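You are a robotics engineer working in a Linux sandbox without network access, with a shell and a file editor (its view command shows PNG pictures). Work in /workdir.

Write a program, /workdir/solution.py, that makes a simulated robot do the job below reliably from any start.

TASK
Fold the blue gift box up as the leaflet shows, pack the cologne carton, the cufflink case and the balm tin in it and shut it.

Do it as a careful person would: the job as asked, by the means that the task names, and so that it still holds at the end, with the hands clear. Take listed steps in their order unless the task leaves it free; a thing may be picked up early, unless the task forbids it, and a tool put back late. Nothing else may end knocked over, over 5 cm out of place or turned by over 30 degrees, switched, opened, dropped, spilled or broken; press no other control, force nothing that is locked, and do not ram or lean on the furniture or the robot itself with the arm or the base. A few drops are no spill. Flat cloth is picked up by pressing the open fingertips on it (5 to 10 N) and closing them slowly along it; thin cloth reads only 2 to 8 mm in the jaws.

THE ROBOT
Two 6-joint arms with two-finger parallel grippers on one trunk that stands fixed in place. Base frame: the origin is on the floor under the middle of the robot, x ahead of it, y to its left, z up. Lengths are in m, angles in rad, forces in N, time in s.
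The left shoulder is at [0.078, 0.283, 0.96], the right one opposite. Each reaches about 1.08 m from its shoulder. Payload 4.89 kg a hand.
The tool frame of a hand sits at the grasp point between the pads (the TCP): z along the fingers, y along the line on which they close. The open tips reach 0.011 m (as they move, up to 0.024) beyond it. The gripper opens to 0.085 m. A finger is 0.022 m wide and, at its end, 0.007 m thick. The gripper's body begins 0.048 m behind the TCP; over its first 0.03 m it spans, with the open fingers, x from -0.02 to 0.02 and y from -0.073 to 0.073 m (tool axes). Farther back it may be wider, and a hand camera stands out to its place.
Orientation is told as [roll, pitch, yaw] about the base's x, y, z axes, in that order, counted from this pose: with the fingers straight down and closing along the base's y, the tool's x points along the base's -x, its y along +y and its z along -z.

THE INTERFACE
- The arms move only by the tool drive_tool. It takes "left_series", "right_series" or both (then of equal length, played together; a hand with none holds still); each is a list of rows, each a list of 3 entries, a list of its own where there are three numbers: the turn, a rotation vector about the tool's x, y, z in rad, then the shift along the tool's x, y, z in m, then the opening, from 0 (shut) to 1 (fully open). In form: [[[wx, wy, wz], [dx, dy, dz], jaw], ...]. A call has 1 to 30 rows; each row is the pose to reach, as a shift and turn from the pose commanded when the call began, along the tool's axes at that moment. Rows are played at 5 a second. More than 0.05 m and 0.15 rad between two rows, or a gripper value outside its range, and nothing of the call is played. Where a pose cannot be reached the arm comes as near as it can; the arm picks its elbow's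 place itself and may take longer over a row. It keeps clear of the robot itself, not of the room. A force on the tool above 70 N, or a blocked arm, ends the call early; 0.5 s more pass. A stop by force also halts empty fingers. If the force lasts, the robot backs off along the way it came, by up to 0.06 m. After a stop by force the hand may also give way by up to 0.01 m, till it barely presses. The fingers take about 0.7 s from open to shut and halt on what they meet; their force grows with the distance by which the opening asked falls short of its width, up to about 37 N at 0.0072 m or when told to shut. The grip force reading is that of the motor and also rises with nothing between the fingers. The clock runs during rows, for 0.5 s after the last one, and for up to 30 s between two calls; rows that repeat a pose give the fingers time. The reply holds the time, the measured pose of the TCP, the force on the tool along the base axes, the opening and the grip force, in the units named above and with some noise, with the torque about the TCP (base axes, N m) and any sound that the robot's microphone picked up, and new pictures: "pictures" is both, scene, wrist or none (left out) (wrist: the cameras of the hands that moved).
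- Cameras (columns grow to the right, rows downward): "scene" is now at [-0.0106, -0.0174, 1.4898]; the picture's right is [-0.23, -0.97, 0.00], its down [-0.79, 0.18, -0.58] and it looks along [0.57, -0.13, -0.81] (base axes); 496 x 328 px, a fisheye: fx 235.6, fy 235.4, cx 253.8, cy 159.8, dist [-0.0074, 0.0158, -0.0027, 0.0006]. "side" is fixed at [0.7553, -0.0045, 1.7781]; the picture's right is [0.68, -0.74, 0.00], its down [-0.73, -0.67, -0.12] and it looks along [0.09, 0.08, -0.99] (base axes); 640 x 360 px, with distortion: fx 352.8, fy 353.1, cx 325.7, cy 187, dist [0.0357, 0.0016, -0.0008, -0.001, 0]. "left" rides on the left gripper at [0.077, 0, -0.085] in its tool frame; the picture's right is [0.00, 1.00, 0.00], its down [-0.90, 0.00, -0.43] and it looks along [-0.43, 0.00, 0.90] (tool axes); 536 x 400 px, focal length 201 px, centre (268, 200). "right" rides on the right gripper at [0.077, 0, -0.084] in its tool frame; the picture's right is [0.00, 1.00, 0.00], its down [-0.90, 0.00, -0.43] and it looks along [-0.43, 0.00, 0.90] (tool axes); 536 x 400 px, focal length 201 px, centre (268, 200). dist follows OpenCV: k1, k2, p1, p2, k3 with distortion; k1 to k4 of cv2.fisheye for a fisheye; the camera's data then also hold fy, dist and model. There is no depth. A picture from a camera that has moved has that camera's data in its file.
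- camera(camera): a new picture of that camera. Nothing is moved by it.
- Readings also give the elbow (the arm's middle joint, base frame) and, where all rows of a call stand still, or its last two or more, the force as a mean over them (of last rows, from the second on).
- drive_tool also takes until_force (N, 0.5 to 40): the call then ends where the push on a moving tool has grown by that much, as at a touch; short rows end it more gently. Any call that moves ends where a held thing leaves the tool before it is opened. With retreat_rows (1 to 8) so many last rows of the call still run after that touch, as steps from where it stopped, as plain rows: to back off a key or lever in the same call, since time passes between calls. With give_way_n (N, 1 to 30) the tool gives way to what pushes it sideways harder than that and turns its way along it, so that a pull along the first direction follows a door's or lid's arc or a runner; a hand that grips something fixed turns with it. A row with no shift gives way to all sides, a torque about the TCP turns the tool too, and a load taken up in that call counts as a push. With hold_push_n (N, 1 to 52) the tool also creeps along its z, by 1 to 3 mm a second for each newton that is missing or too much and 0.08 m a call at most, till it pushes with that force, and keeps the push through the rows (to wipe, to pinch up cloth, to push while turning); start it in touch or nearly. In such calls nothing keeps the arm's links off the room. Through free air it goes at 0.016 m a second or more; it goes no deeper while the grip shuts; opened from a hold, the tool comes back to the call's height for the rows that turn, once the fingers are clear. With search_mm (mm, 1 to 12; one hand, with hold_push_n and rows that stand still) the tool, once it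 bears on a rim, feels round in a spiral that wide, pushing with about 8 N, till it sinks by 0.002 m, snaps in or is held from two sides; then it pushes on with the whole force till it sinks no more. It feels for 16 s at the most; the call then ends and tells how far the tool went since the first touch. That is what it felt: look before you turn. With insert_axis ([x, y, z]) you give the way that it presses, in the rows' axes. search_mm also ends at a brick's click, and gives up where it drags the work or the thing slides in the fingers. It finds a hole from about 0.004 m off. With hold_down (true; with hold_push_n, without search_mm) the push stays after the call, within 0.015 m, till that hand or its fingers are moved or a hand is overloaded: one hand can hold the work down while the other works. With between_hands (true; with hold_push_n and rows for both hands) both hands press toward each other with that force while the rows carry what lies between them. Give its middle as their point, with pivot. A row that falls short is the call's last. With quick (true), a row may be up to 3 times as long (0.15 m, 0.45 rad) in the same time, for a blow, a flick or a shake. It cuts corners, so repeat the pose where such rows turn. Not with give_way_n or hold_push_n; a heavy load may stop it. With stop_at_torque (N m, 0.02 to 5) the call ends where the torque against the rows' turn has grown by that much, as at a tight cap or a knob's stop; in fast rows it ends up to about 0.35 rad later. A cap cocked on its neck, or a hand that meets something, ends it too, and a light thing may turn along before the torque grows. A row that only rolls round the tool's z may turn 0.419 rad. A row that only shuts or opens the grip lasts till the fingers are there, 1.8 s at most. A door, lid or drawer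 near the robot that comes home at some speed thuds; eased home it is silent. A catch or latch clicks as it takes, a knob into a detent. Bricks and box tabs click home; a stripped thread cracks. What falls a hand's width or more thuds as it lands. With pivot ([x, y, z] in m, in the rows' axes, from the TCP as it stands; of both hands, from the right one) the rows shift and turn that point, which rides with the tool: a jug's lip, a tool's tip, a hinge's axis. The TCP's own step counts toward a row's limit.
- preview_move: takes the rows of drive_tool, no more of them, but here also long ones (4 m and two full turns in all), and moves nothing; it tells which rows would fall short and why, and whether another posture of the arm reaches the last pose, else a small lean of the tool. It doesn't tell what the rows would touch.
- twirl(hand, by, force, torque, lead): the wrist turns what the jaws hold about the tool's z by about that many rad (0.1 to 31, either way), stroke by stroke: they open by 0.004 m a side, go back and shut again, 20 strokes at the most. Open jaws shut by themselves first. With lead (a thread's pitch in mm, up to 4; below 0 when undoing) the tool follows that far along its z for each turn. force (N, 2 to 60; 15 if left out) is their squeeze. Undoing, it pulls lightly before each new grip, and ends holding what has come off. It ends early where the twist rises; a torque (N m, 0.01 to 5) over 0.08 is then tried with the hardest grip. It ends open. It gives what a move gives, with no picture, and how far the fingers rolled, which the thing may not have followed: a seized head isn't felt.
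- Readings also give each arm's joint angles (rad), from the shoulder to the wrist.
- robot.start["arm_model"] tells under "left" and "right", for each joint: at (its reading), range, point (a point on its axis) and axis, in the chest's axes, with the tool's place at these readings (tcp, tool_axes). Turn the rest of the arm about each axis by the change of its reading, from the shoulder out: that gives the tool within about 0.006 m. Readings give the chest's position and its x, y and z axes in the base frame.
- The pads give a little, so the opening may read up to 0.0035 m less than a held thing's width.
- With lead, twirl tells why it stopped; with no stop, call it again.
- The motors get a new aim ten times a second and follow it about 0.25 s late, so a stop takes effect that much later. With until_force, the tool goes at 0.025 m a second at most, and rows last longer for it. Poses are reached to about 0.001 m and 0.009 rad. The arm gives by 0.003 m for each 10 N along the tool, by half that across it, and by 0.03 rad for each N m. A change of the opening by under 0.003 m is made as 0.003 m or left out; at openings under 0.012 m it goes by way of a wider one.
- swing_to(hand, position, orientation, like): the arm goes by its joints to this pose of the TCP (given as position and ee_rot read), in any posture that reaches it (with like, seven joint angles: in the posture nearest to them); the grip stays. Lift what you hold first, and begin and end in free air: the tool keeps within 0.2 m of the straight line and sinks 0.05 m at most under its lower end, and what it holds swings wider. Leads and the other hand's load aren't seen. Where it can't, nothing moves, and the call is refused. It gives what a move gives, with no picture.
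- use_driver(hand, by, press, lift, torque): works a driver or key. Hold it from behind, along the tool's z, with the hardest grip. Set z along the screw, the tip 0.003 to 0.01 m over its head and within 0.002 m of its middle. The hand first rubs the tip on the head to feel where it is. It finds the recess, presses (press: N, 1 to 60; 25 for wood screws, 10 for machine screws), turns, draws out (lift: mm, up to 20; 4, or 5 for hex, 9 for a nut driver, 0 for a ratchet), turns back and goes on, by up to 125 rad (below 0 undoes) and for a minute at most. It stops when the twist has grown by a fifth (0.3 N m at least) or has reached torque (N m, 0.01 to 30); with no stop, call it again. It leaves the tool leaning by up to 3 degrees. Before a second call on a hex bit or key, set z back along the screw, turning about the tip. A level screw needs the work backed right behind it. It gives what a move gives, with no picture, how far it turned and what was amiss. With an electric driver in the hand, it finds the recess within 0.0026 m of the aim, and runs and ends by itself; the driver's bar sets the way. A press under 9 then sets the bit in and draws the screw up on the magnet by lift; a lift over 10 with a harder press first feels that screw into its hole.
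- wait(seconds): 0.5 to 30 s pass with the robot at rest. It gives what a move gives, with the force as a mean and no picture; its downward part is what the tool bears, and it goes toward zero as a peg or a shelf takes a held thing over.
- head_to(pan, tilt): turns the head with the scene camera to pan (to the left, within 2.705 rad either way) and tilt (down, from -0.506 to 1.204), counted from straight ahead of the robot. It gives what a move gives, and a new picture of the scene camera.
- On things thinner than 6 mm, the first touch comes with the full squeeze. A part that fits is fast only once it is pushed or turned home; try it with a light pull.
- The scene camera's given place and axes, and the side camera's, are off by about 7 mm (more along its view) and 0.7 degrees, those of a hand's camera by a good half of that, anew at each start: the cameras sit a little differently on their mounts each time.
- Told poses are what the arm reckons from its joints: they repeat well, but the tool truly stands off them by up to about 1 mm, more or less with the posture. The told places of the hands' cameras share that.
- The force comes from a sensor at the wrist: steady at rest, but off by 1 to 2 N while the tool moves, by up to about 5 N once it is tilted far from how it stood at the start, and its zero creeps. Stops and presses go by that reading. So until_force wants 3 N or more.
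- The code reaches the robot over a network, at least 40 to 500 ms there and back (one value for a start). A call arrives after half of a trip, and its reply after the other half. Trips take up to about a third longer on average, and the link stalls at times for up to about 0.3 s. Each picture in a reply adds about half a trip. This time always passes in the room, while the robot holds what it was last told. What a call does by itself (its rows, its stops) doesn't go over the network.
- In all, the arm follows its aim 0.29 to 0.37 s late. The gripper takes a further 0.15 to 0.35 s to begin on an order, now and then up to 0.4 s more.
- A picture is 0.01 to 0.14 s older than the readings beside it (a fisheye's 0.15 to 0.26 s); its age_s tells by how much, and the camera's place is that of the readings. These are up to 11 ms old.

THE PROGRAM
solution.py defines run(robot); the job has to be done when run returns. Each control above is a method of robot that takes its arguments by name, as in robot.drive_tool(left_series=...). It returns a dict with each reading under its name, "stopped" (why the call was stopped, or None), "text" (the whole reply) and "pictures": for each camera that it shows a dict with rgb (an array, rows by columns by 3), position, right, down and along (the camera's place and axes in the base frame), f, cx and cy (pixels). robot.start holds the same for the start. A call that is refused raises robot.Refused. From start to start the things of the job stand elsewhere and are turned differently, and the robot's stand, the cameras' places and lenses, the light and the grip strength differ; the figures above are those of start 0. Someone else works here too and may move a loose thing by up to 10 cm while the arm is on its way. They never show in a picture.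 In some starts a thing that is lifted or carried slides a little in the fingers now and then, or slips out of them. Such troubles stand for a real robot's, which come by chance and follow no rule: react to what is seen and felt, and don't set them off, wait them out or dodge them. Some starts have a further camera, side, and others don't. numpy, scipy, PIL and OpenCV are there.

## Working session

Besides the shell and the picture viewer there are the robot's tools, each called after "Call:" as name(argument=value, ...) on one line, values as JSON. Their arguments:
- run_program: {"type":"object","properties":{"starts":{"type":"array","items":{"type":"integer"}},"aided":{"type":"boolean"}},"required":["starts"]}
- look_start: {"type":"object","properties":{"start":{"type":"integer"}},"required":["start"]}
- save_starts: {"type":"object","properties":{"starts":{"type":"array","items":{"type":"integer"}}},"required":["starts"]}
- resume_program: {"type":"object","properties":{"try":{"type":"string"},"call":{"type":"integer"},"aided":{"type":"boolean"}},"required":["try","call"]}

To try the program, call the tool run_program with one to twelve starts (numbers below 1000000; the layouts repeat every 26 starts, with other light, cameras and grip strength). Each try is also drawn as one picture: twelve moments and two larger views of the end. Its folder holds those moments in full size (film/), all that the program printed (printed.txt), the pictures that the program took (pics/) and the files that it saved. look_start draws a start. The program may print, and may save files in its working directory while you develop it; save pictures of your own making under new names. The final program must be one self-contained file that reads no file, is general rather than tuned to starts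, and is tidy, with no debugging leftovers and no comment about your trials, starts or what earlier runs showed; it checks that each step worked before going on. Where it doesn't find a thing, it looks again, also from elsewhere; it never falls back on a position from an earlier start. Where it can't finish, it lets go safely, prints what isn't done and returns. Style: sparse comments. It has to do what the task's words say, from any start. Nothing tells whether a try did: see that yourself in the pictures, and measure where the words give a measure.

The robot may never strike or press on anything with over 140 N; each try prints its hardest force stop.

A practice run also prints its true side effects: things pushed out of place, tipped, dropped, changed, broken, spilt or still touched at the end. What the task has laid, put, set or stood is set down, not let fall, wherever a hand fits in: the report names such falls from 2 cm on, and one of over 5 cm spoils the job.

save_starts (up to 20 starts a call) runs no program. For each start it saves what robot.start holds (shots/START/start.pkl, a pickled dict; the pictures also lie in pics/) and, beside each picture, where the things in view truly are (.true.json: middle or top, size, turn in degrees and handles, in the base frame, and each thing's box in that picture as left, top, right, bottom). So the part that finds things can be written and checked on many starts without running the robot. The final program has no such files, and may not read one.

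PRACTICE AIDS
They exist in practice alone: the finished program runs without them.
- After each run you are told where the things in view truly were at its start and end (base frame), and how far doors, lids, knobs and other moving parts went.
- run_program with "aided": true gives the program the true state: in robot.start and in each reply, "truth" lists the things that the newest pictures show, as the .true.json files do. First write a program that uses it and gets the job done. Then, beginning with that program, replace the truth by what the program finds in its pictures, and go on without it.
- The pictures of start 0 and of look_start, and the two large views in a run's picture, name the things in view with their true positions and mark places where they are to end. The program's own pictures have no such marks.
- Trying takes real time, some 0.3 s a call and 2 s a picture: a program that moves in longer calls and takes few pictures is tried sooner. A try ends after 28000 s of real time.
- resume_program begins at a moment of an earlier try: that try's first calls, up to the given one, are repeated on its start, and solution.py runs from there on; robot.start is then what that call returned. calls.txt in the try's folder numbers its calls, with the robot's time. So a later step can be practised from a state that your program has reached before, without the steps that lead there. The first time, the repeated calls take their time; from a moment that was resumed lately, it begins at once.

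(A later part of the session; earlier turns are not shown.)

View /workdir/v/a.png

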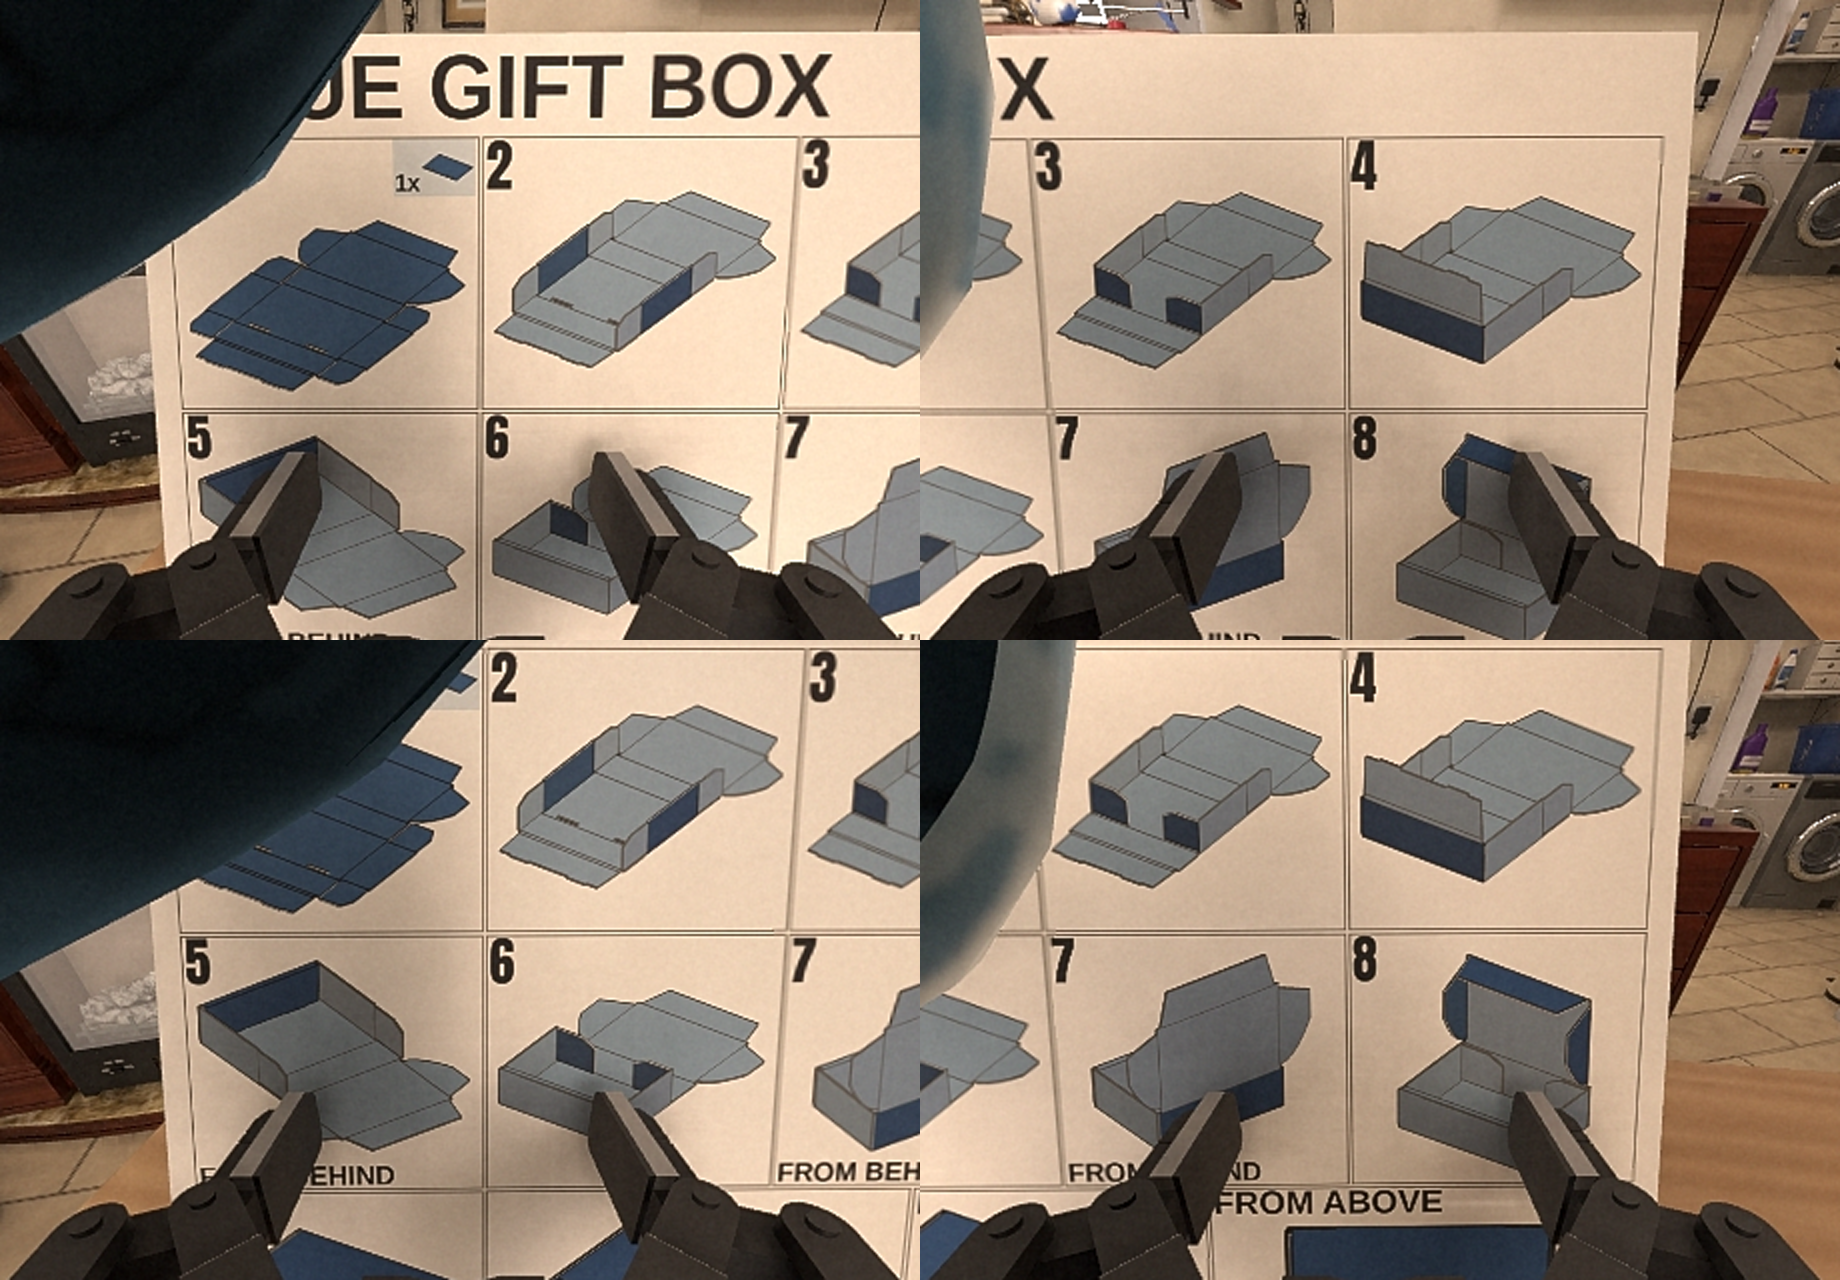

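View /workdir/runs/003_start0/film.png

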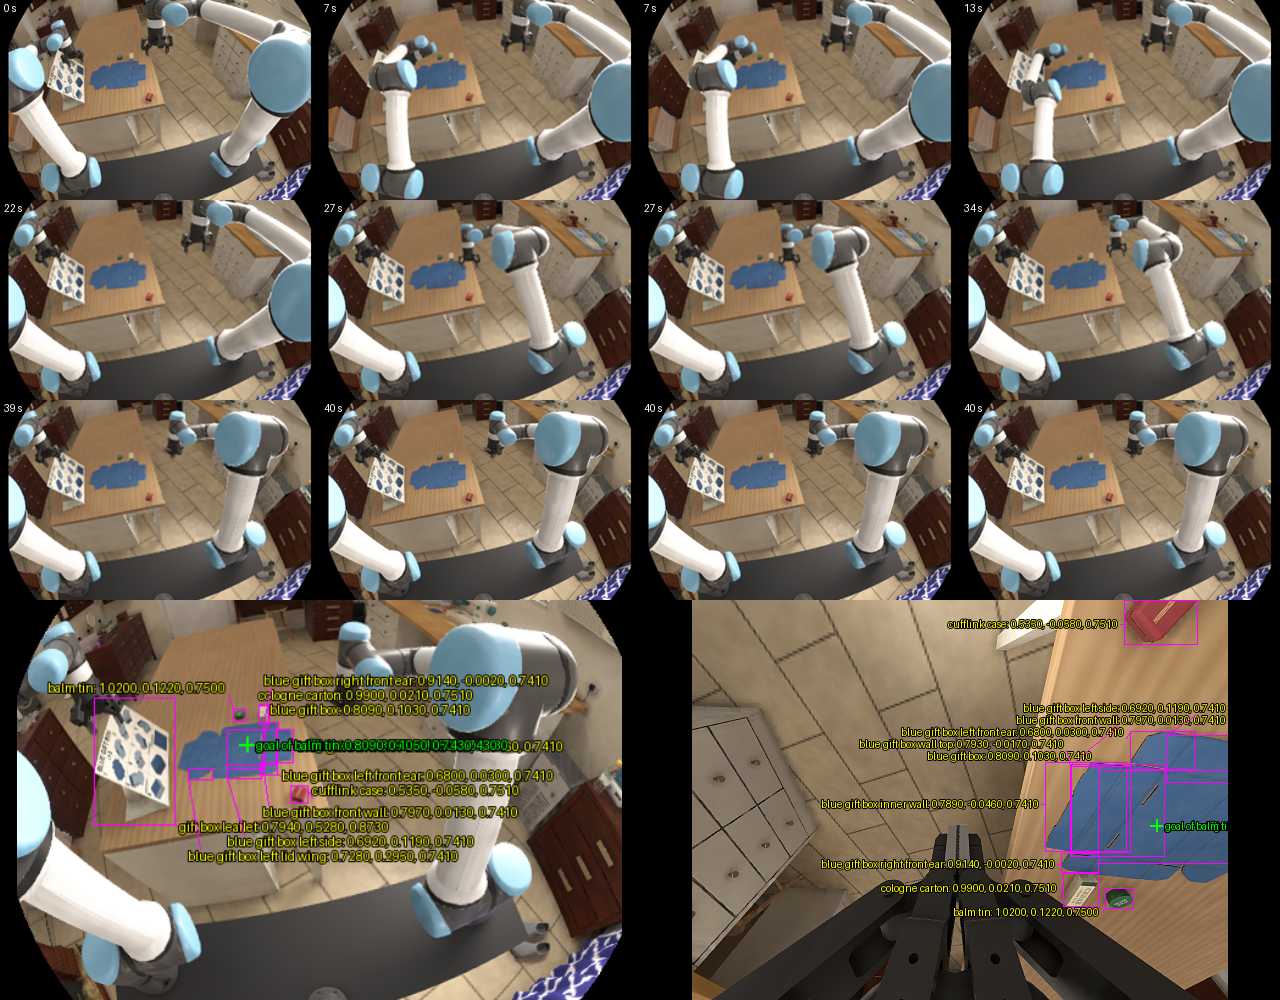

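```bash
cd /workdir; mkdir -p dev; cat > dev/core.py <<'E'
import numpy as np, cv2, pickle, time
from scipy.spatial.transform import Rotation as Rot
HANDS=('left','right')
EX,EY,EZ=np.eye(3)
R0=np.diag([-1.,1,-1])
rad=np.radians
def rot(axis,a):
    return cv2.Rodrigues(np.asarray(axis,float)*float(a))[0]
def rotvec(R): return Rot.from_matrix(R).as_rotvec()
def unit(v):
    v=np.asarray(v,float); return v/np.linalg.norm(v)
def aim(z,x):
    z=unit(z); x=unit(np.asarray(x,float)-z*np.dot(x,z))
    return np.c_[x,np.cross(z,x),z]
def tip_reach(jaw):
    return float(np.interp(jaw,[0,.25,.5,.75,1],[.024,.0235,.0215,.0175,.011]))
class Rig:
    def __init__(s,robot):
        s.robot=robot; s.last=robot.start; s.p={}; s.R={}; s.jaw={}
        for h in HANDS:
            s.p[h],s.R[h]=s.measured(h); s.jaw[h]=min(1.,s.last[h+'_grip_width']/.085)
        s.log=open('log.txt','w'); s.n=0
    def say(s,*a):
        print(*a,file=s.log,flush=True)
    def measured(s,h):
        return np.array(s.last[h+'_position']),Rot.from_euler('xyz',s.last[h+'_ee_rot']).as_matrix()@R0
    def force(s,h): return np.array(s.last[h+'_contact_force'])
    def play(s,paths,**opt):
        n=max(len(v) for v in paths.values())
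        paths={h:list(v)+[v[-1]]*(n-len(v)) for h,v in paths.items()}
        for a in range(0,n,30):
            args={}
            for h,v in paths.items():
                args[h+'_series']=[[rotvec(s.R[h].T@R).tolist(),(s.R[h].T@(p-s.p[h])).tolist(),float(j)] for p,R,j in v[a:a+30]]
            s.last=s.robot.drive_tool(**args,**opt); s.n+=1
            off=False
            for h,v in paths.items():
                s.p[h],s.R[h],s.jaw[h]=v[a:a+30][-1]
                p,R=s.measured(h); f=s.force(h)
                err=p-s.p[h]
                s.say(s.n,h,'t',s.last['time_s'],'p',p,'err',(err*1e3).round(1),np.degrees(rotvec(R@s.R[h].T)).round(1),'F',f,'w',s.last[h+'_grip_width'],s.last['stopped'],s.last['text'].split('time_s')[0].strip(),s.last['text'].split('tilt:')[-1].split('\n',1)[1:])
                if s.last['stopped'] or 'hold_push_n' in opt or np.linalg.norm(err)>.004+.0004*np.linalg.norm(f):
                    s.p[h],s.R[h]=p,R; off=True
            if off and s.last['stopped']: return False
        return True
    def line(s,h,keys,step=.03,turn=.12):
        p0,Ra,j0=s.p[h],s.R[h],s.jaw[h]; out=[]
        for k in keys:
            p1=np.asarray(k[0],float); Rb=Ra if len(k)<2 or k[1] is None else k[1]; j1=j0 if len(k)<3 else k[2]
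            rv=rotvec(Ra.T@Rb)
            n=int(max(1,np.ceil(np.linalg.norm(p1-p0)/step),np.ceil(np.linalg.norm(rv)/turn)))
            out+=[(p0+(p1-p0)*i/n,Ra@rot(rv,i/n),j1) for i in range(1,n+1)]
            p0,Ra,j0=p1,Rb,j1
        return out
    def go(s,h,*keys,step=.03,**opt):
        return s.play({h:s.line(h,keys,step)},**opt)
    def truth(s,cam=None):
        if cam: s.last=s.robot.camera(camera=cam)
        T=s.last['truth']; T=T['things'] if isinstance(T,dict) else T
        return {t['name'].replace('blue gift box ',''):t for t in T}
    def angles(s,tag='',cam=None):
        T=s.truth(cam); b=T.get('blue gift box',{})
        s.say('  ##',tag,b.get('centre'),b.get('yaw'),b.get('tilt'),{''.join(w[0] for w in k.split()):t['now'] for k,t in T.items() if 'now' in t})
        return T
def box_frame(T):
    b=T['blue gift box']; a=[]
    ref={'left lid wing':(-.1065,.1791),'lid flap':(0,.257),'lid':(0,.1763),'inner wall':(0,-.1502),'right lid wing':(.1065,.1791),'left front ear':(-.1182,-.09),'right front ear':(.1182,-.09),'left back ear':(-.1182,.09),'right back ear':(.1182,.09),'blue gift box':(0,0)}
    ks=[k for k in ref if k in T]
    A=np.array([ref[k] for k in ks]); B=np.array([T[k]['centre'][:2] for k in ks])
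    za=(A-A.mean(0))@[1,1j]; zb=(B-B.mean(0))@[1,1j]; yaw=np.angle((zb*za.conj()).sum())
    R=rot(EZ,yaw); c=np.r_[B.mean(0),.74]-R@np.r_[A.mean(0),0]
    return c,R
E
cat > dev/e1.py <<'E'
def run(robot):
    g=Rig(robot); c,B=box_frame(g.truth()); g.angles('start')
    W=lambda *v:c+B@np.array(v)
    RL=B@aim([0,-.6,-1],[0,1,0]); RR=B@aim([0,0,-1],[-1,0,0])
    tcp=lambda p,R,j=0:p-R[:,2]*tip_reach(j)
    g.play({'left':g.line('left',[(tcp(W(0.02,.03,.2),RL),RL,0),(tcp(W(0.02,.03,.02),RL),)]),
            'right':g.line('right',[(tcp(W(-.165,-.0,.2),RR),RR,0),(tcp(W(-.165,-.0,.012),RR),)])})
    g.angles('nopic')
    g.go('right',(tcp(W(-.165,0,-.005),RR),),step=.002,until_force=3)
    g.say(g.last['text'])
    z=g.p['right'][2]
    g.go('left',(tcp(W(0.02,.03,-.005),RL),),step=.002,until_force=3)
    g.play({'left':g.line('left',[(g.p['left'],)]*5)},hold_push_n=15,hold_down=True)
    g.say(g.last['text'])
    def P(x,dz): p=W(x,0,0); p[2]=z+dz; return p
    g.go('right',(P(-.162,.001),))
    for x in np.arange(-.158,-.1525,.001):
        g.go('right',(P(x,.001),),(P(x,.001),),(P(x,.001),))
        if g.force('right')@B[:,0]<-5: break
    g.angles('touch','side')
    for a in (3,6,10,15,20,30):
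        g.go('right',(P(x+.0535*(1-np.cos(rad(a))),.001+.0535*np.sin(rad(a))),),step=.002)
        g.angles(a)
    g.angles('lift','side')
    g.robot.camera(camera='right')
    g.go('right',(P(-.17,.03),));g.angles('rel','side')
E
cat > dev/mk.sh <<'E'
#!/bin/sh
cd /workdir/dev; cat "$@" > ../solution.py; python3 -m py_compile ../solution.py
E
chmod +x dev/mk.sh; dev/mk.sh core.py e1.py
```

```text
(no output)
```

Call:
run_program(starts=[15], aided=true)

```text
start 15: the program ran to its end; ended at 39 s after 22 calls; force stops 0; side effects: gift box is still touched; picture: runs/004_start15/film.png
truly, at the start (base frame, m): blue gift box middle [0.592, -0.046, 0.741], turned -10.0 degrees; cologne carton middle [0.808, -0.024, 0.751], turned 67.0 degrees; blue gift box inside top [0.592, -0.044, 0.743], turned -10.0 degrees; cufflink case middle [0.386, 0.066, 0.751], turned 143.0 degrees; balm tin middle [0.929, -0.083, 0.75], turned 164.0 degrees; blue gift box inner wall middle [0.566, -0.193, 0.741], turned to -0.0 degrees (shut 90.0, open 0.0); blue gift box wall top middle [0.571, -0.164, 0.741], turned to -0.0 degrees (shut 90.0, open 0.0); blue gift box right front ear middle [0.693, -0.154, 0.741], turned to -0.0 degrees (shut 90.0, open 0.0); blue gift box front wall middle [0.576, -0.135, 0.741], turned to -0.0 degrees (shut 90.0, open 0.0); blue gift box left lid wing middle [0.518, 0.149, 0.741], turned to 0.0 degrees (shut 90.0, open 0.0); blue gift box lid middle [0.622, 0.128, 0.741], turned to -0.0 degrees (shut 90.0, open 0.0); blue gift box left back ear middle [0.491, 0.063, 0.741], turned to 0.0 degrees (shut 90.0, open 0.0); blue gift box lid flap middle [0.636, 0.208, 0.741], turned to -0.0 degrees (shut 90.0, open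 0.0); blue gift box back wall middle [0.607, 0.044, 0.741], turned to -0.0 degrees (shut 90.0, open 0.0); blue gift box right side middle [0.708, -0.066, 0.741], turned to -0.0 degrees (shut 90.0, open 0.0); blue gift box left front ear middle [0.46, -0.114, 0.741], turned to -0.0 degrees (shut 90.0, open 0.0)
truly, at the end (base frame, m): blue gift box middle [0.592, -0.049, 0.741], turned -10.0 degrees; cologne carton middle [0.808, -0.024, 0.751], turned 67.0 degrees; blue gift box inside top [0.593, -0.047, 0.743], turned -10.0 degrees; cufflink case middle [0.386, 0.066, 0.751], turned 143.0 degrees; balm tin middle [0.929, -0.083, 0.75], turned 164.0 degrees; blue gift box back wall middle [0.608, 0.041, 0.741], turned to 0.0 degrees (shut 90.0, open 0.0); blue gift box left side middle [0.476, -0.028, 0.742], turned to 1.2 degrees (shut 90.0, open 0.0); blue gift box right side middle [0.709, -0.069, 0.742], turned to 0.0 degrees (shut 90.0, open 0.0); blue gift box right back ear middle [0.724, 0.02, 0.742], turned to 0.0 degrees (shut 90.0, open 0.0); blue gift box left back ear middle [0.491, 0.06, 0.742], turned to 0.0 degrees (shut 90.0, open 0.0); blue gift box left front ear middle [0.461, -0.117, 0.742], turned to 0.0 degrees (shut 90.0, open 0.0); blue gift box front wall middle [0.577, -0.138, 0.742], turned to -0.0 degrees (shut 90.0, open 0.0); blue gift box lid middle [0.622, 0.125, 0.742], turned to -0.0 degrees (shut 90.0, open 0.0); blue gift box right lid wing middle [0.728, 0.11, 0.742], turned to 0.0 degrees (shut 90.0, open 0.0); blue gift box wall top middle [0.572, -0.167, 0.742], turned to -0.0 degrees (shut 90.0, open 0.0); blue gift box right front ear middle [0.693, -0.157, 0.742], turned to 0.0 degrees (shut 90.0, open 0.0)
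truly, parts that move: blue gift box inner wall turns from 90 (shut) to 0 (open) degrees: -0 at the start, -0 to -0 on the way, -0 at the end; blue gift box wall top turns from 90 (shut) to 0 (open) degrees: -0 at the start, -0 to -0 on the way, -0 at the end; blue gift box right front ear turns from 90 (shut) to 0 (open) degrees: -0 at the start, -0 to -0 on the way, 0 at the end; blue gift box front wall turns from 90 (shut) to 0 (open) degrees: -0 at the start, -0 to -0 on the way, -0 at the end; blue gift box left lid wing turns from 90 (shut) to 0 (open) degrees: 0 at the start, 0 to 0 on the way, 0 at the end; blue gift box lid turns from 90 (shut) to 0 (open) degrees: -0 at the start, -0 to -0 on the way, -0 at the end; blue gift box left back ear turns from 90 (shut) to 0 (open) degrees: 0 at the start, 0 to 0 on the way, 0 at the end; blue gift box lid flap turns from 90 (shut) to 0 (open) degrees: -0 at the start, -0 to -0 on the way, -0 at the end
```

```bash
cd /workdir; cat $(ls -d runs/* | tail -1)/log.txt | grep -v -E '^(left_|right_|chest|head|time_s)'
```

```text
  ## start [0.592, -0.046, 0.741] -10.0 0 {'iw': -0.0, 'wt': -0.0, 'rfe': -0.0, 'fw': -0.0, 'llw': 0.0, 'l': -0.0, 'lbe': 0.0, 'lf': -0.0, 'bw': -0.0, 'rs': -0.0, 'lfe': -0.0}
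1 left t 5.4 p [ 0.6191 -0.0078  0.7801] err [ 0.2 -0.6 -0.5] [0.1 0.2 0. ] F [-0.3  0.3  0.3] w 0.0 None  []
1 right t 5.4 p [ 0.4301 -0.0171  0.7763] err [0.7 0.2 0.3] [0.  0.1 0.1] F [-0.1  0.1  0.3] w 0.0 None  []
  ## nopic [0.592, -0.046, 0.741] -10.0 0 {'ls': -0.0, 'bw': -0.0, 'lbe': 0.0, 'lfe': -0.0, 'rs': -0.0, 'rbe': 0.0, 'fw': -0.0, 'l': -0.0, 'rlw': 0.0, 'wt': -0.0, 'rfe': -0.0}
2 right t 8.1 p [ 0.43   -0.0172  0.7644] err [0.6 0.1 5.4] [0.  0.1 0.1] F [0.1 0.1 0.4] w 0.0 stopped in row 9 (right hand): the force on the tool changed by as much as was asked; the commanded pose now lies on the row's line, as far along as the tool got  ["stopped in row 9 (right hand): the force on the tool changed by as much as was asked; the commanded pose now lies on the row's line, as far along as the tool got"]
right joints allow a turn about the tool's z of: [2.269, -3.665]
stopped in row 9 (right hand): the force on the tool changed by as much as was asked; the commanded pose now lies on the row's line, as far along as the tool got
3 left t 10.7 p [ 0.6196 -0.0079  0.769 ] err [ 0.7 -0.7 13.4] [0.1 0.1 0.1] F [-0.1  1.1  0.8] w 0.0 stopped in row 8 (left hand): the force on the tool changed by as much as was asked; the commanded pose now lies on the row's line, as far along as the tool got  ["stopped in row 8 (left hand): the force on the tool changed by as much as was asked; the commanded pose now lies on the row's line, as far along as the tool got"]
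4 left t 12.9 p [ 0.6196 -0.0092  0.7686] err [ 0.  -1.3 -0.4] [ 0.1 -0.2 -0. ] F [-0.6  7.  13.2] w 0.0 None  []
left joints allow a turn about the tool's z of: [1.571, -4.363]
5 right t 14.2 p [ 0.4321 -0.0171  0.7657] err [-0.2  0.7  0.3] [-0.  -0.1  0. ] F [0.2 0.2 0.1] w 0.0 None  []
6 right t 16.0 p [ 0.4362 -0.019   0.7655] err [-0.1 -0.5  0.1] [0. 0. 0.] F [-0.3 -0.1 -0.3] w 0.0 None  []
7 right t 17.7 p [ 0.4367 -0.0189  0.7658] err [-0.6 -0.3  0.4] [0. 0. 0.] F [-0.3  0.1 -0.2] w 0.0 None  []
8 right t 19.4 p [ 0.4382 -0.0191  0.7654] err [-0.1 -0.3  0. ] [0. 0. 0.] F [0.1 0.  0. ] w 0.0 None  []
9 right t 21.2 p [ 0.4389 -0.0191  0.7654] err [-0.3 -0.1  0. ] [0. 0. 0.] F [-0.2  0.   0. ] w 0.0 None  []
10 right t 22.9 p [ 0.4398 -0.0191  0.7656] err [-0.4  0.1  0.2] [0. 0. 0.] F [-0.1  0.  -0.2] w 0.0 None  []
11 right t 24.7 p [ 0.44   -0.0191  0.7652] err [-1.2  0.2 -0.2] [ 0.   0.1 -0. ] F [-2.7  0.3  0. ] w 0.0 None  []
  ## touch [0.592, -0.048, 0.741] -10.0 0 {'ls': 0.0, 'bw': 0.0, 'lbe': 0.0, 'lfe': 0.0, 'rs': 0.0, 'rbe': 0.0, 'fw': 0.0, 'l': -0.0, 'rlw': 0.0, 'wt': -0.0, 'rfe': 0.0}
12 right t 26.9 p [ 0.4402 -0.0198  0.7674] err [-1.1 -0.5 -0.8] [ 0.   0.1 -0. ] F [-2.5  0.2 -0.9] w 0.0 None  []
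  ## 3 [0.592, -0.048, 0.741] -10.0 0 {'ls': 2.4, 'bw': 0.0, 'lbe': 0.0, 'lfe': 0.0, 'rs': 0.0, 'rbe': 0.0, 'fw': 0.0, 'l': -0.0, 'rlw': 0.0, 'wt': -0.0, 'rfe': 0.0}
13 right t 28.5 p [ 0.441  -0.0195  0.7711] err [-0.5 -0.1  0.1] [0. 0. 0.] F [-0.2 -0.1 -0.4] w 0.0 None  []
  ## 6 [0.592, -0.048, 0.741] -10.0 0 {'ls': 1.2, 'bw': 0.0, 'lbe': 0.0, 'lfe': 0.0, 'rs': 0.0, 'rbe': 0.0, 'fw': 0.0, 'l': -0.0, 'rlw': 0.0, 'wt': -0.0, 'rfe': 0.0}
14 right t 30.0 p [ 0.4419 -0.0196  0.7746] err [-0.1 -0.1 -0.1] [0. 0. 0.] F [ 0.3  0.1 -0.5] w 0.0 None  []
  ## 10 [0.592, -0.048, 0.741] -10.0 0 {'ls': 1.2, 'bw': 0.0, 'lbe': 0.0, 'lfe': 0.0, 'rs': 0.0, 'rbe': 0.0, 'fw': -0.0, 'l': -0.0, 'rlw': 0.0, 'wt': -0.0, 'rfe': 0.0}
15 right t 31.8 p [ 0.4431 -0.0196  0.7794] err [0.1 0.  0.2] [0. 0. 0.] F [ 0.  -0.2 -0.5] w 0.0 None  []
  ## 15 [0.592, -0.048, 0.741] -10.0 0 {'ls': 1.2, 'bw': 0.0, 'lbe': 0.0, 'lfe': 0.0, 'rs': 0.0, 'rbe': 0.0, 'fw': -0.0, 'l': -0.0, 'rlw': 0.0, 'wt': -0.0, 'rfe': 0.0}
16 right t 33.5 p [ 0.4444 -0.0199  0.7834] err [ 0.  -0.  -0.3] [0. 0. 0.] F [-0.2 -0.1 -0.6] w 0.0 None  []
  ## 20 [0.592, -0.048, 0.741] -10.0 0 {'ls': 1.2, 'bw': 0.0, 'lbe': 0.0, 'lfe': 0.0, 'rs': 0.0, 'rbe': 0.0, 'fw': -0.0, 'l': -0.0, 'rlw': 0.0, 'wt': -0.0, 'rfe': 0.0}
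17 right t 35.7 p [ 0.448  -0.02    0.7921] err [-0.3  0.6 -0. ] [0. 0. 0.] F [-0.1  0.  -0.5] w 0.0 None  []
  ## 30 [0.592, -0.048, 0.741] -10.0 0 {'ls': 1.2, 'bw': 0.0, 'lbe': 0.0, 'rs': 0.0, 'lfe': 0.0, 'rbe': 0.0, 'fw': -0.0, 'l': -0.0, 'rlw': 0.0, 'wt': -0.0, 'rfe': 0.0}
  ## lift [0.592, -0.048, 0.741] -10.0 0 {'ls': 1.2, 'bw': 0.0, 'lbe': 0.0, 'rs': 0.0, 'lfe': 0.0, 'rbe': 0.0, 'fw': -0.0, 'l': -0.0, 'rlw': 0.0, 'wt': -0.0, 'rfe': 0.0}
18 right t 38.4 p [ 0.4244 -0.0165  0.7943] err [-0.1 -0.1 -0.1] [-0.  -0.1  0. ] F [ 0.6 -0.2  0.1] w 0.0 None  []
  ## rel [0.592, -0.049, 0.741] -10.0 0 {'bw': 0.0, 'ls': 1.2, 'rs': 0.0, 'rbe': 0.0, 'lbe': 0.0, 'lfe': 0.0, 'fw': -0.0, 'l': -0.0, 'rlw': 0.0, 'wt': -0.0, 'rfe': 0.0}
```

```bash
cd /workdir; python3 - <<'E'
s=open('dev/core.py').read()
s=s.replace("""s.last['stopped'],s.last['text'].split('time_s')[0].strip(),s.last['text'].split('tilt:')[-1].split('\\n',1)[1:])""","""[l[:110] for l in s.last['text'].split('tilt:')[-1].split('\\n')[1:]] or '')""")
s=s.replace("""{''.join(w[0] for w in k.split()):t['now'] for k,t in T.items() if 'now' in t})""","""' '.join(f"{a}={b}" for a,b in sorted((''.join(w[0] for w in k.split()),t['now']) for k,t in T.items() if 'now' in t) if abs(b)>.05))""")
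open('dev/core.py','w').write(s)
E
cat > dev/e1.py <<'E'
def run(robot):
    g=Rig(robot); c,B=box_frame(g.truth()); g.angles('start')
    W=lambda *v:c+B@np.array(v)
    RL=B@aim([0,-.6,-1],[0,1,0]); RR=B@aim([0,0,-1],[-1,0,0])
    tcp=lambda p,R,j=0:p-R[:,2]*tip_reach(j)
    g.play({'left':g.line('left',[(tcp(W(0.04,.05,.2),RL),RL,0),(tcp(W(0.04,.05,.02),RL),)]),
            'right':g.line('right',[(tcp(W(-.165,-.0,.2),RR),RR,0),(tcp(W(-.165,-.0,.012),RR),)])})
    g.go('right',(tcp(W(-.165,0,-.005),RR),),step=.002,until_force=3)
    z=g.p['right'][2]
    g.go('left',(tcp(W(0.04,.05,-.005),RL),),step=.002,until_force=3)
    g.go('left',(g.p['left']-EZ*.006,),step=.002)
    def P(x,dz): p=W(x,0,0); p[2]=z+dz; return p
    g.go('right',(P(-.162,.0005),))
    g.go('right',(P(-.15,.0005),),step=.001,until_force=6)
    x=(B.T@(g.p['right']-c))[0]; g.say('x',x)
    g.angles('touch','side')
    x+=.0005
    for a in (2,4,7,10,15,20,30):
        g.go('right',(P(x+.0535*(1-np.cos(rad(a))),.0005+.0535*np.sin(rad(a))),),step=.002)
        g.angles(a)
    for xx,zz in[(-.135,.015),(-.115,.02),(-.103,.025),(-.093,.035),(-.08,.035),(-.065,.03),(-.05,.015)]:
        g.go('right',(P(xx,zz),),step=.005);g.angles((xx,zz))
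        g.go('right',(P(-.16,.015),),step=.01);g.angles('rel')
    g.angles('rel','side')
    for i in range(3):
        g.last=robot.wait(seconds=10);g.angles('wait')
E
dev/mk.sh core.py e1.py; cat > dev/lg <<'E'
#!/bin/sh
cd /workdir; d=$(ls -d runs/* | tail -1); echo $d; cat $d/log.txt | cut -c1-${1:-220}
E
chmod +x dev/lg
```

```text
(no output)
```

Call:
run_program(starts=[15], aided=true)

```text
start 15: the program ran to its end; ended at 110 s after 32 calls; force stops 0; side effects: gift box is still touched; picture: runs/005_start15/film.png
truly, at the start (base frame, m): blue gift box middle [0.592, -0.046, 0.741], turned -10.0 degrees; cologne carton middle [0.808, -0.024, 0.751], turned 67.0 degrees; blue gift box inside top [0.592, -0.044, 0.743], turned -10.0 degrees; cufflink case middle [0.386, 0.066, 0.751], turned 143.0 degrees; balm tin middle [0.929, -0.083, 0.75], turned 164.0 degrees; blue gift box inner wall middle [0.566, -0.193, 0.741], turned to -0.0 degrees (shut 90.0, open 0.0); blue gift box wall top middle [0.571, -0.164, 0.741], turned to -0.0 degrees (shut 90.0, open 0.0); blue gift box right front ear middle [0.693, -0.154, 0.741], turned to -0.0 degrees (shut 90.0, open 0.0); blue gift box front wall middle [0.576, -0.135, 0.741], turned to -0.0 degrees (shut 90.0, open 0.0); blue gift box left lid wing middle [0.518, 0.149, 0.741], turned to 0.0 degrees (shut 90.0, open 0.0); blue gift box lid middle [0.622, 0.128, 0.741], turned to -0.0 degrees (shut 90.0, open 0.0); blue gift box left back ear middle [0.491, 0.063, 0.741], turned to 0.0 degrees (shut 90.0, open 0.0); blue gift box lid flap middle [0.636, 0.208, 0.741], turned to -0.0 degrees (shut 90.0, open 0.0); blue gift box back wall middle [0.607, 0.044, 0.741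], turned to -0.0 degrees (shut 90.0, open 0.0); blue gift box right side middle [0.708, -0.066, 0.741], turned to -0.0 degrees (shut 90.0, open 0.0); blue gift box left front ear middle [0.46, -0.114, 0.741], turned to -0.0 degrees (shut 90.0, open 0.0)
truly, at the end (base frame, m): blue gift box middle [0.594, -0.046, 0.741], turned -9.0 degrees; cologne carton middle [0.808, -0.024, 0.751], turned 67.0 degrees; blue gift box inside top [0.595, -0.044, 0.743], turned -9.0 degrees; cufflink case middle [0.386, 0.066, 0.751], turned 143.0 degrees; balm tin middle [0.929, -0.083, 0.75], turned 164.0 degrees; blue gift box back wall middle [0.609, 0.044, 0.741], turned to 0.0 degrees (shut 90.0, open 0.0); blue gift box left side middle [0.478, -0.027, 0.742], turned to 0.2 degrees (shut 90.0, open 0.0); blue gift box right back ear middle [0.725, 0.024, 0.742], turned to 0.0 degrees (shut 90.0, open 0.0); blue gift box right side middle [0.711, -0.065, 0.742], turned to 0.0 degrees (shut 90.0, open 0.0); blue gift box left back ear middle [0.493, 0.062, 0.742], turned to 0.0 degrees (shut 90.0, open 0.0); blue gift box left front ear middle [0.463, -0.116, 0.742], turned to -0.0 degrees (shut 90.0, open 0.0); blue gift box lid middle [0.623, 0.128, 0.741], turned to -0.0 degrees (shut 90.0, open 0.0); blue gift box right lid wing middle [0.729, 0.113, 0.742], turned to 0.0 degrees (shut 90.0, open 0.0); blue gift box front wall middle [0.579, -0.136, 0.742], turned to -0.0 degrees (shut 90.0, open 0.0); blue gift box right front ear middle [0.696, -0.154, 0.742], turned to -0.0 degrees (shut 90.0, open 0.0); blue gift box left lid wing middle [0.519, 0.148, 0.742], turned to 0.0 degrees (shut 90.0, open 0.0)
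truly, parts that move: blue gift box inner wall turns from 90 (shut) to 0 (open) degrees: -0 at the start, -0 to -0 on the way, -0 at the end; blue gift box wall top turns from 90 (shut) to 0 (open) degrees: -0 at the start, -0 to -0 on the way, -0 at the end; blue gift box right front ear turns from 90 (shut) to 0 (open) degrees: -0 at the start, -0 to -0 on the way, -0 at the end; blue gift box front wall turns from 90 (shut) to 0 (open) degrees: -0 at the start, -0 to -0 on the way, -0 at the end; blue gift box left lid wing turns from 90 (shut) to 0 (open) degrees: 0 at the start, 0 to 0 on the way, 0 at the end; blue gift box lid turns from 90 (shut) to 0 (open) degrees: -0 at the start, -0 to -0 on the way, -0 at the end; blue gift box left back ear turns from 90 (shut) to 0 (open) degrees: 0 at the start, 0 to 0 on the way, 0 at the end; blue gift box lid flap turns from 90 (shut) to 0 (open) degrees: -0 at the start, -0 to -0 on the way, -0 at the end
```

```bash
cd /workdir; dev/lg
```

```text
runs/005_start15
  ## start [0.592, -0.046, 0.741] -10.0 0 
1 left t 5.3 p [0.6423 0.0089 0.7804] err [ 0.3 -0.2 -0.2] [-0.1  0.  -0.2] F [-0.4  0.5  0.2] w 0.0 
1 right t 5.3 p [ 0.4298 -0.017   0.7763] err [0.4 0.3 0.3] [-0.  -0.1  0.1] F [0.  0.3 0.5] w 0.0 
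2 right t 8.1 p [ 0.4299 -0.017   0.7641] err [0.5 0.3 5.1] [-0.1 -0.1  0.1] F [0.2 0.1 0.5] w 0.0 ['stopped in row 9 (right hand): the force on the tool changed by as much as was asked; the commanded pose now l']
3 left t 10.8 p [0.6421 0.0091 0.7693] err [ 0.1  0.  13.7] [-0.   0.  -0.1] F [-0.6  0.6  1. ] w 0.0 ['stopped in row 9 (left hand): the force on the tool changed by as much as was asked; the commanded pose now li']
4 left t 12.7 p [0.6422 0.0092 0.7689] err [0.1 0.1 5.6] [-0.2 -0.1  0.1] F [-4.6  1.3 13.9] w 0.0 
5 right t 14.1 p [ 0.4324 -0.0174  0.7647] err [0.1 0.4 0.1] [ 0.1 -0.   0. ] F [-0.2  0.1  0.3] w 0.0 
6 right t 17.8 p [ 0.4411 -0.0202  0.7644] err [-3.1 -0.4 -0.2] [0.1 0.4 0. ] F [-0.5 -0.2 -0.1] w 0.0 ['stopped in row 12 (right hand): the force on the tool changed by as much as was asked; the commanded pose now ']
x -0.15296479811824235
  ## touch [0.594, -0.046, 0.741] -10.0 0 
7 right t 20.0 p [ 0.4418 -0.0186  0.7666] err [0.  0.8 0.1] [-0.1 -0.5 -0. ] F [-1.6  0.  -0.6] w 0.0 
  ## 2 [0.594, -0.046, 0.741] -9.0 0 ls=0.1
8 right t 21.4 p [ 0.4416 -0.0189  0.7684] err [-0.3  0.5  0.1] [-0.1 -0.5 -0. ] F [ 0.1 -0.1 -0.5] w 0.0 
  ## 4 [0.594, -0.046, 0.741] -9.0 0 ls=0.2
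9 right t 22.9 p [ 0.4416 -0.0187  0.771 ] err [-0.5  0.8 -0.1] [-0.1 -0.5 -0. ] F [ 0.2  0.  -0.7] w 0.0 
  ## 7 [0.594, -0.046, 0.741] -9.0 0 ls=0.2
10 right t 24.4 p [ 0.4425 -0.0189  0.774 ] err [-0.   0.7  0.1] [-0.1 -0.5 -0. ] F [ 0.1  0.1 -0.4] w 0.0 
  ## 10 [0.594, -0.046, 0.741] -9.0 0 ls=0.2
11 right t 26.2 p [ 0.4435 -0.0192  0.7788] err [-0.   0.5  0.4] [-0.1 -0.5 -0. ] F [ 0.2  0.  -0.2] w 0.0 
  ## 15 [0.594, -0.046, 0.741] -9.0 0 ls=0.2
12 right t 27.9 p [ 0.4445 -0.0193  0.783 ] err [-0.4  0.7  0.1] [-0.1 -0.5 -0. ] F [ 0.   0.1 -0.5] w 0.0 
  ## 20 [0.594, -0.046, 0.741] -9.0 0 ls=0.2
13 right t 30.1 p [ 0.4485 -0.0197  0.7919] err [-0.3  0.9  0.6] [-0.1 -0.5 -0. ] F [-0.3  0.  -0.5] w 0.0 
  ## 30 [0.594, -0.046, 0.741] -9.0 0 ls=0.2
14 right t 32.0 p [ 0.4587 -0.0214  0.7796] err [-0.3  1.   0.5] [-0.1 -0.5 -0. ] F [ 0.2 -0.2  0. ] w 0.0 
  ## (-0.135, 0.015) [0.594, -0.046, 0.741] -9.0 0 ls=0.2
15 right t 33.8 p [ 0.4347 -0.0172  0.7795] err [0.4 0.9 0.4] [-0.1 -0.6 -0. ] F [0.8 0.2 0. ] w 0.0 
  ## rel [0.594, -0.046, 0.741] -9.0 0 ls=0.2
16 right t 36.9 p [ 0.4785 -0.0249  0.7845] err [-0.2  0.9  0.4] [-0.1 -0.5 -0. ] F [-0.2 -0.1 -0.2] w 0.0 
  ## (-0.115, 0.02) [0.594, -0.046, 0.741] -9.0 0 ls=0.2
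17 right t 39.1 p [ 0.4346 -0.0174  0.7799] err [0.3 0.7 0.8] [-0.1 -0.6 -0. ] F [ 0.4  0.  -0.1] w 0.0 
  ## rel [0.594, -0.046, 0.741] -9.0 0 ls=0.2
18 right t 42.6 p [ 0.4904 -0.0268  0.79  ] err [-0.1  1.1  0.9] [-0.1 -0.5 -0. ] F [-0.2  0.1 -0.4] w 0.0 
  ## (-0.103, 0.025) [0.594, -0.046, 0.741] -9.0 0 ls=0.2
19 right t 45.0 p [ 0.4345 -0.0177  0.7799] err [0.2 0.4 0.8] [-0.1 -0.6 -0. ] F [0.3 0.1 0.3] w 0.0 
  ## rel [0.594, -0.046, 0.741] -9.0 0 ls=0.2
20 right t 48.9 p [ 0.5003 -0.0288  0.7999] err [-0.   0.8  0.8] [-0.1 -0.5 -0. ] F [-0.3  0.2 -0.2] w 0.0 
  ## (-0.093, 0.035) [0.594, -0.046, 0.741] -9.0 0 ls=0.2
21 right t 51.5 p [ 0.4341 -0.0177  0.78  ] err [-0.2  0.4  0.9] [-0.1 -0.6 -0. ] F [0.7 0.3 0. ] w 0.0 
  ## rel [0.594, -0.046, 0.741] -9.0 0 ls=0.2
22 right t 56.0 p [ 0.513  -0.0309  0.8003] err [-0.1  0.9  1.2] [-0.1 -0.5 -0. ] F [-0.4 -0.4 -0.2] w 0.0 
  ## (-0.08, 0.035) [0.594, -0.046, 0.741] -9.0 0 ls=0.2
23 right t 59.0 p [ 0.4347 -0.0178  0.7799] err [0.4 0.3 0.8] [-0.1 -0.6 -0. ] F [ 0.2 -0.4  0.3] w 0.0 
  ## rel [0.594, -0.046, 0.741] -9.0 0 ls=0.2
24 right t 64.1 p [ 0.5282 -0.0333  0.7952] err [0.3 1.1 1.1] [-0.1 -0.5 -0. ] F [-0.4 -0.1 -0.1] w 0.0 
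  ## (-0.065, 0.03) [0.594, -0.046, 0.741] -9.0 0 ls=0.2
25 right t 67.2 p [ 0.4345 -0.0177  0.7798] err [0.2 0.4 0.7] [-0.1 -0.6 -0. ] F [ 0.2 -0.4  0. ] w 0.0 
  ## rel [0.594, -0.046, 0.741] -9.0 0 ls=0.2
26 right t 72.8 p [ 0.5429 -0.036   0.7801] err [0.2 1.  1. ] [-0.1 -0.5 -0. ] F [-0.3  0.6 -0.1] w 0.0 
  ## (-0.05, 0.015) [0.594, -0.046, 0.741] -9.0 0 ls=0.2
27 right t 76.2 p [ 0.4345 -0.0176  0.7798] err [0.2 0.5 0.7] [-0.1 -0.6 -0. ] F [ 0.1 -0.3  0.1] w 0.0 
  ## rel [0.594, -0.046, 0.741] -9.0 0 ls=0.2
  ## rel [0.594, -0.046, 0.741] -9.0 0 ls=0.2
  ## wait [0.594, -0.046, 0.741] -9.0 0 ls=0.2
  ## wait [0.594, -0.046, 0.741] -9.0 0 ls=0.2
  ## wait [0.594, -0.046, 0.741] -9.0 0 ls=0.2
```

```bash
cd /workdir; cat > dev/e1.py <<'E'
def run(robot):
    g=Rig(robot); c,B=box_frame(g.truth()); g.angles('start')
    W=lambda *v:c+B@np.array(v)
    RL=B@aim([0,-.5,-1],[0,1,0]); RR=B@aim([0,0,-1],[-1,0,0])
    tcp=lambda p,R,j=0:p-R[:,2]*tip_reach(j)
    g.play({'left':g.line('left',[(tcp(W(0.04,.05,.2),RL),RL,0),(tcp(W(0.04,.05,.012),RL),)]),
            'right':g.line('right',[(tcp(W(-.165,-.0,.2),RR),RR,0),(tcp(W(-.165,-.0,.008),RR),)])})
    g.go('right',(tcp(W(-.165,0,-.005),RR),),step=.002,until_force=3)
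    z=g.p['right'][2]
    g.go('left',(tcp(W(0.04,.05,-.005),RL),),step=.002,until_force=3)
    g.go('left',(g.p['left']-EZ*.009,),step=.002)
    def P(x,dz): p=W(x,0,0); p[2]=z+dz; return p
    g.go('right',(P(-.158,.0005),))
    ax=(RR.T@B[:,0]).tolist()
    g.play({'right':[(g.p['right'],RR,0)]*8},hold_push_n=6,insert_axis=ax)
    g.angles('touch','side')
    p=g.p['right']
    g.play({'right':[(p,RR,0)]*5+[(p+EZ*.001*i,RR,0) for i in range(1,21)]},hold_push_n=6,insert_axis=ax)
    g.angles('lift')
    for xx,zz in[(-.135,.015),(-.115,.02),(-.103,.025),(-.093,.035),(-.08,.035),(-.065,.03),(-.05,.015)]:
        g.go('right',(P(xx,zz),),step=.005);T=g.angles((xx,zz))
        if T['left side']['now']<3: return
        g.go('right',(P(-.16,.015),),step=.01);g.angles('rel')
    g.angles('rel','side')
    for i in range(2):
        g.last=robot.wait(seconds=10);g.angles('wait')
E
dev/mk.sh core.py e1.py
```

```text
(no output)
```

Call:
run_program(starts=[15], aided=true)

```text
start 15: the program ran to its end; ended at 24 s after 9 calls; force stops 0; side effects: gift box is still touched; picture: runs/006_start15/film.png
truly, at the start (base frame, m): blue gift box middle [0.592, -0.046, 0.741], turned -10.0 degrees; cologne carton middle [0.808, -0.024, 0.751], turned 67.0 degrees; blue gift box inside top [0.592, -0.044, 0.743], turned -10.0 degrees; cufflink case middle [0.386, 0.066, 0.751], turned 143.0 degrees; balm tin middle [0.929, -0.083, 0.75], turned 164.0 degrees; blue gift box inner wall middle [0.566, -0.193, 0.741], turned to -0.0 degrees (shut 90.0, open 0.0); blue gift box wall top middle [0.571, -0.164, 0.741], turned to -0.0 degrees (shut 90.0, open 0.0); blue gift box right front ear middle [0.693, -0.154, 0.741], turned to -0.0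 degrees (shut 90.0, open 0.0); blue gift box front wall middle [0.576, -0.135, 0.741], turned to -0.0 degrees (shut 90.0, open 0.0); blue gift box left lid wing middle [0.518, 0.149, 0.741], turned to 0.0 degrees (shut 90.0, open 0.0); blue gift box lid middle [0.622, 0.128, 0.741], turned to -0.0 degrees (shut 90.0, open 0.0); blue gift box left back ear middle [0.491, 0.063, 0.741], turned to 0.0 degrees (shut 90.0, open 0.0); blue gift box lid flap middle [0.636, 0.208, 0.741], turned to -0.0 degrees (shut 90.0, open 0.0); blue gift box back wall middle [0.607, 0.044, 0.741], turned to -0.0 degrees (shut 90.0, open 0.0); blue gift box right side middle [0.708, -0.066, 0.741], turned to -0.0 degrees (shut 90.0, open 0.0); blue gift box left front ear middle [0.46, -0.114, 0.741], turned to -0.0 degrees (shut 90.0, open 0.0)
truly, at the end (base frame, m): blue gift box middle [0.594, -0.046, 0.741], turned -10.0 degrees; cologne carton middle [0.808, -0.024, 0.751], turned 67.0 degrees; blue gift box inside top [0.594, -0.044, 0.743], turned -10.0 degrees; cufflink case middle [0.386, 0.066, 0.751], turned 143.0 degrees; balm tin middle [0.929, -0.083, 0.75], turned 164.0 degrees; blue gift box left side middle [0.477, -0.026, 0.742], turned to 0.7 degrees (shut 90.0, open 0.0); blue gift box back wall middle [0.609, 0.043, 0.741], turned to 0.0 degrees (shut 90.0, open 0.0); blue gift box right back ear middle [0.725, 0.023, 0.741], turned to 0.0 degrees (shut 90.0, open 0.0); blue gift box left back ear middle [0.492, 0.062, 0.742], turned to 0.0 degrees (shut 90.0, open 0.0); blue gift box left front ear middle [0.462, -0.115, 0.742], turned to 0.0 degrees (shut 90.0, open 0.0); blue gift box right side middle [0.71, -0.066, 0.742], turned to 0.0 degrees (shut 90.0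, open 0.0); blue gift box lid middle [0.623, 0.128, 0.742], turned to -0.0 degrees (shut 90.0, open 0.0); blue gift box right lid wing middle [0.728, 0.113, 0.741], turned to 0.0 degrees (shut 90.0, open 0.0); blue gift box front wall middle [0.579, -0.136, 0.742], turned to -0.0 degrees (shut 90.0, open 0.0); blue gift box right front ear middle [0.695, -0.154, 0.742], turned to -0.0 degrees (shut 90.0, open 0.0); blue gift box left lid wing middle [0.519, 0.148, 0.742], turned to -0.0 degrees (shut 90.0, open 0.0)
truly, parts that move: blue gift box inner wall turns from 90 (shut) to 0 (open) degrees: -0 at the start, -0 to -0 on the way, -0 at the end; blue gift box wall top turns from 90 (shut) to 0 (open) degrees: -0 at the start, -0 to -0 on the way, -0 at the end; blue gift box right front ear turns from 90 (shut) to 0 (open) degrees: -0 at the start, -0 to -0 on the way, -0 at the end; blue gift box front wall turns from 90 (shut) to 0 (open) degrees: -0 at the start, -0 to -0 on the way, -0 at the end; blue gift box left lid wing turns from 90 (shut) to 0 (open) degrees: 0 at the start, 0 to 0 on the way, -0 at the end; blue gift box lid turns from 90 (shut) to 0 (open) degrees: -0 at the start, -0 to -0 on the way, -0 at the end; blue gift box left back ear turns from 90 (shut) to 0 (open) degrees: 0 at the start, 0 to 0 on the way, 0 at the end; blue gift box lid flap turns from 90 (shut) to 0 (open) degrees: -0 at the start, -0 to -0 on the way, -0 at the end
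```

```bash
cd /workdir; dev/lg
```

```text
runs/006_start15
  ## start [0.592, -0.046, 0.741] -10.0 0 
1 left t 5.3 p [0.6418 0.0073 0.773 ] err [ 0.  -0.2 -0.5] [ 0.1 -0.1 -0.1] F [-0.6  0.6  0.5] w 0.0 
1 right t 5.3 p [ 0.4299 -0.017   0.772 ] err [0.5 0.3 0. ] [-0.  -0.1 -0.1] F [0.  0.  0.3] w 0.0 
2 right t 7.6 p [ 0.4298 -0.0172  0.7644] err [0.4 0.1 5.4] [-0.  -0.1 -0.1] F [0.  0.1 0.4] w 0.0 ['stopped in row 7 (right hand): the force on the tool changed by as much as was asked; the commanded pose now l']
3 left t 9.6 p [0.6421 0.0073 0.7691] err [ 0.3 -0.2 12.6] [ 0.1 -0.2 -0.1] F [0.  0.8 0.5] w 0.0 ['stopped in row 5 (left hand): the force on the tool changed by as much as was asked; the commanded pose now li']
4 left t 11.7 p [0.6421 0.0074 0.7686] err [0.  0.1 8.5] [-0.2 -0.1  0.1] F [-5.6  2.2 19.6] w 0.0 
5 right t 13.1 p [ 0.436  -0.0179  0.7649] err [-0.3  0.6  0. ] [0. 0. 0.] F [-0.2  0.2 -0.1] w 0.0 
6 right t 15.8 p [ 0.4405 -0.0192  0.7653] err [ 4.2 -0.7  0.4] [ 0.   0.2 -0.1] F [-5.2  0.4  0.5] w 0.0 
  ## touch [0.593, -0.046, 0.741] -10.0 0 
7 right t 22.7 p [ 0.461  -0.0228  0.785 ] err [20.5 -3.6 -0.3] [-0.  -0.1 -0.1] F [-0.4  0.  -0.3] w 0.0 
  ## lift [0.594, -0.046, 0.741] -10.0 0 ls=0.7
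8 right t 24.2 p [ 0.4588 -0.0226  0.7796] err [-0.2 -0.2  0.2] [0. 0. 0.] F [0.3 0.1 0.2] w 0.0 
  ## (-0.135, 0.015) [0.594, -0.046, 0.741] -10.0 0 ls=0.7
```

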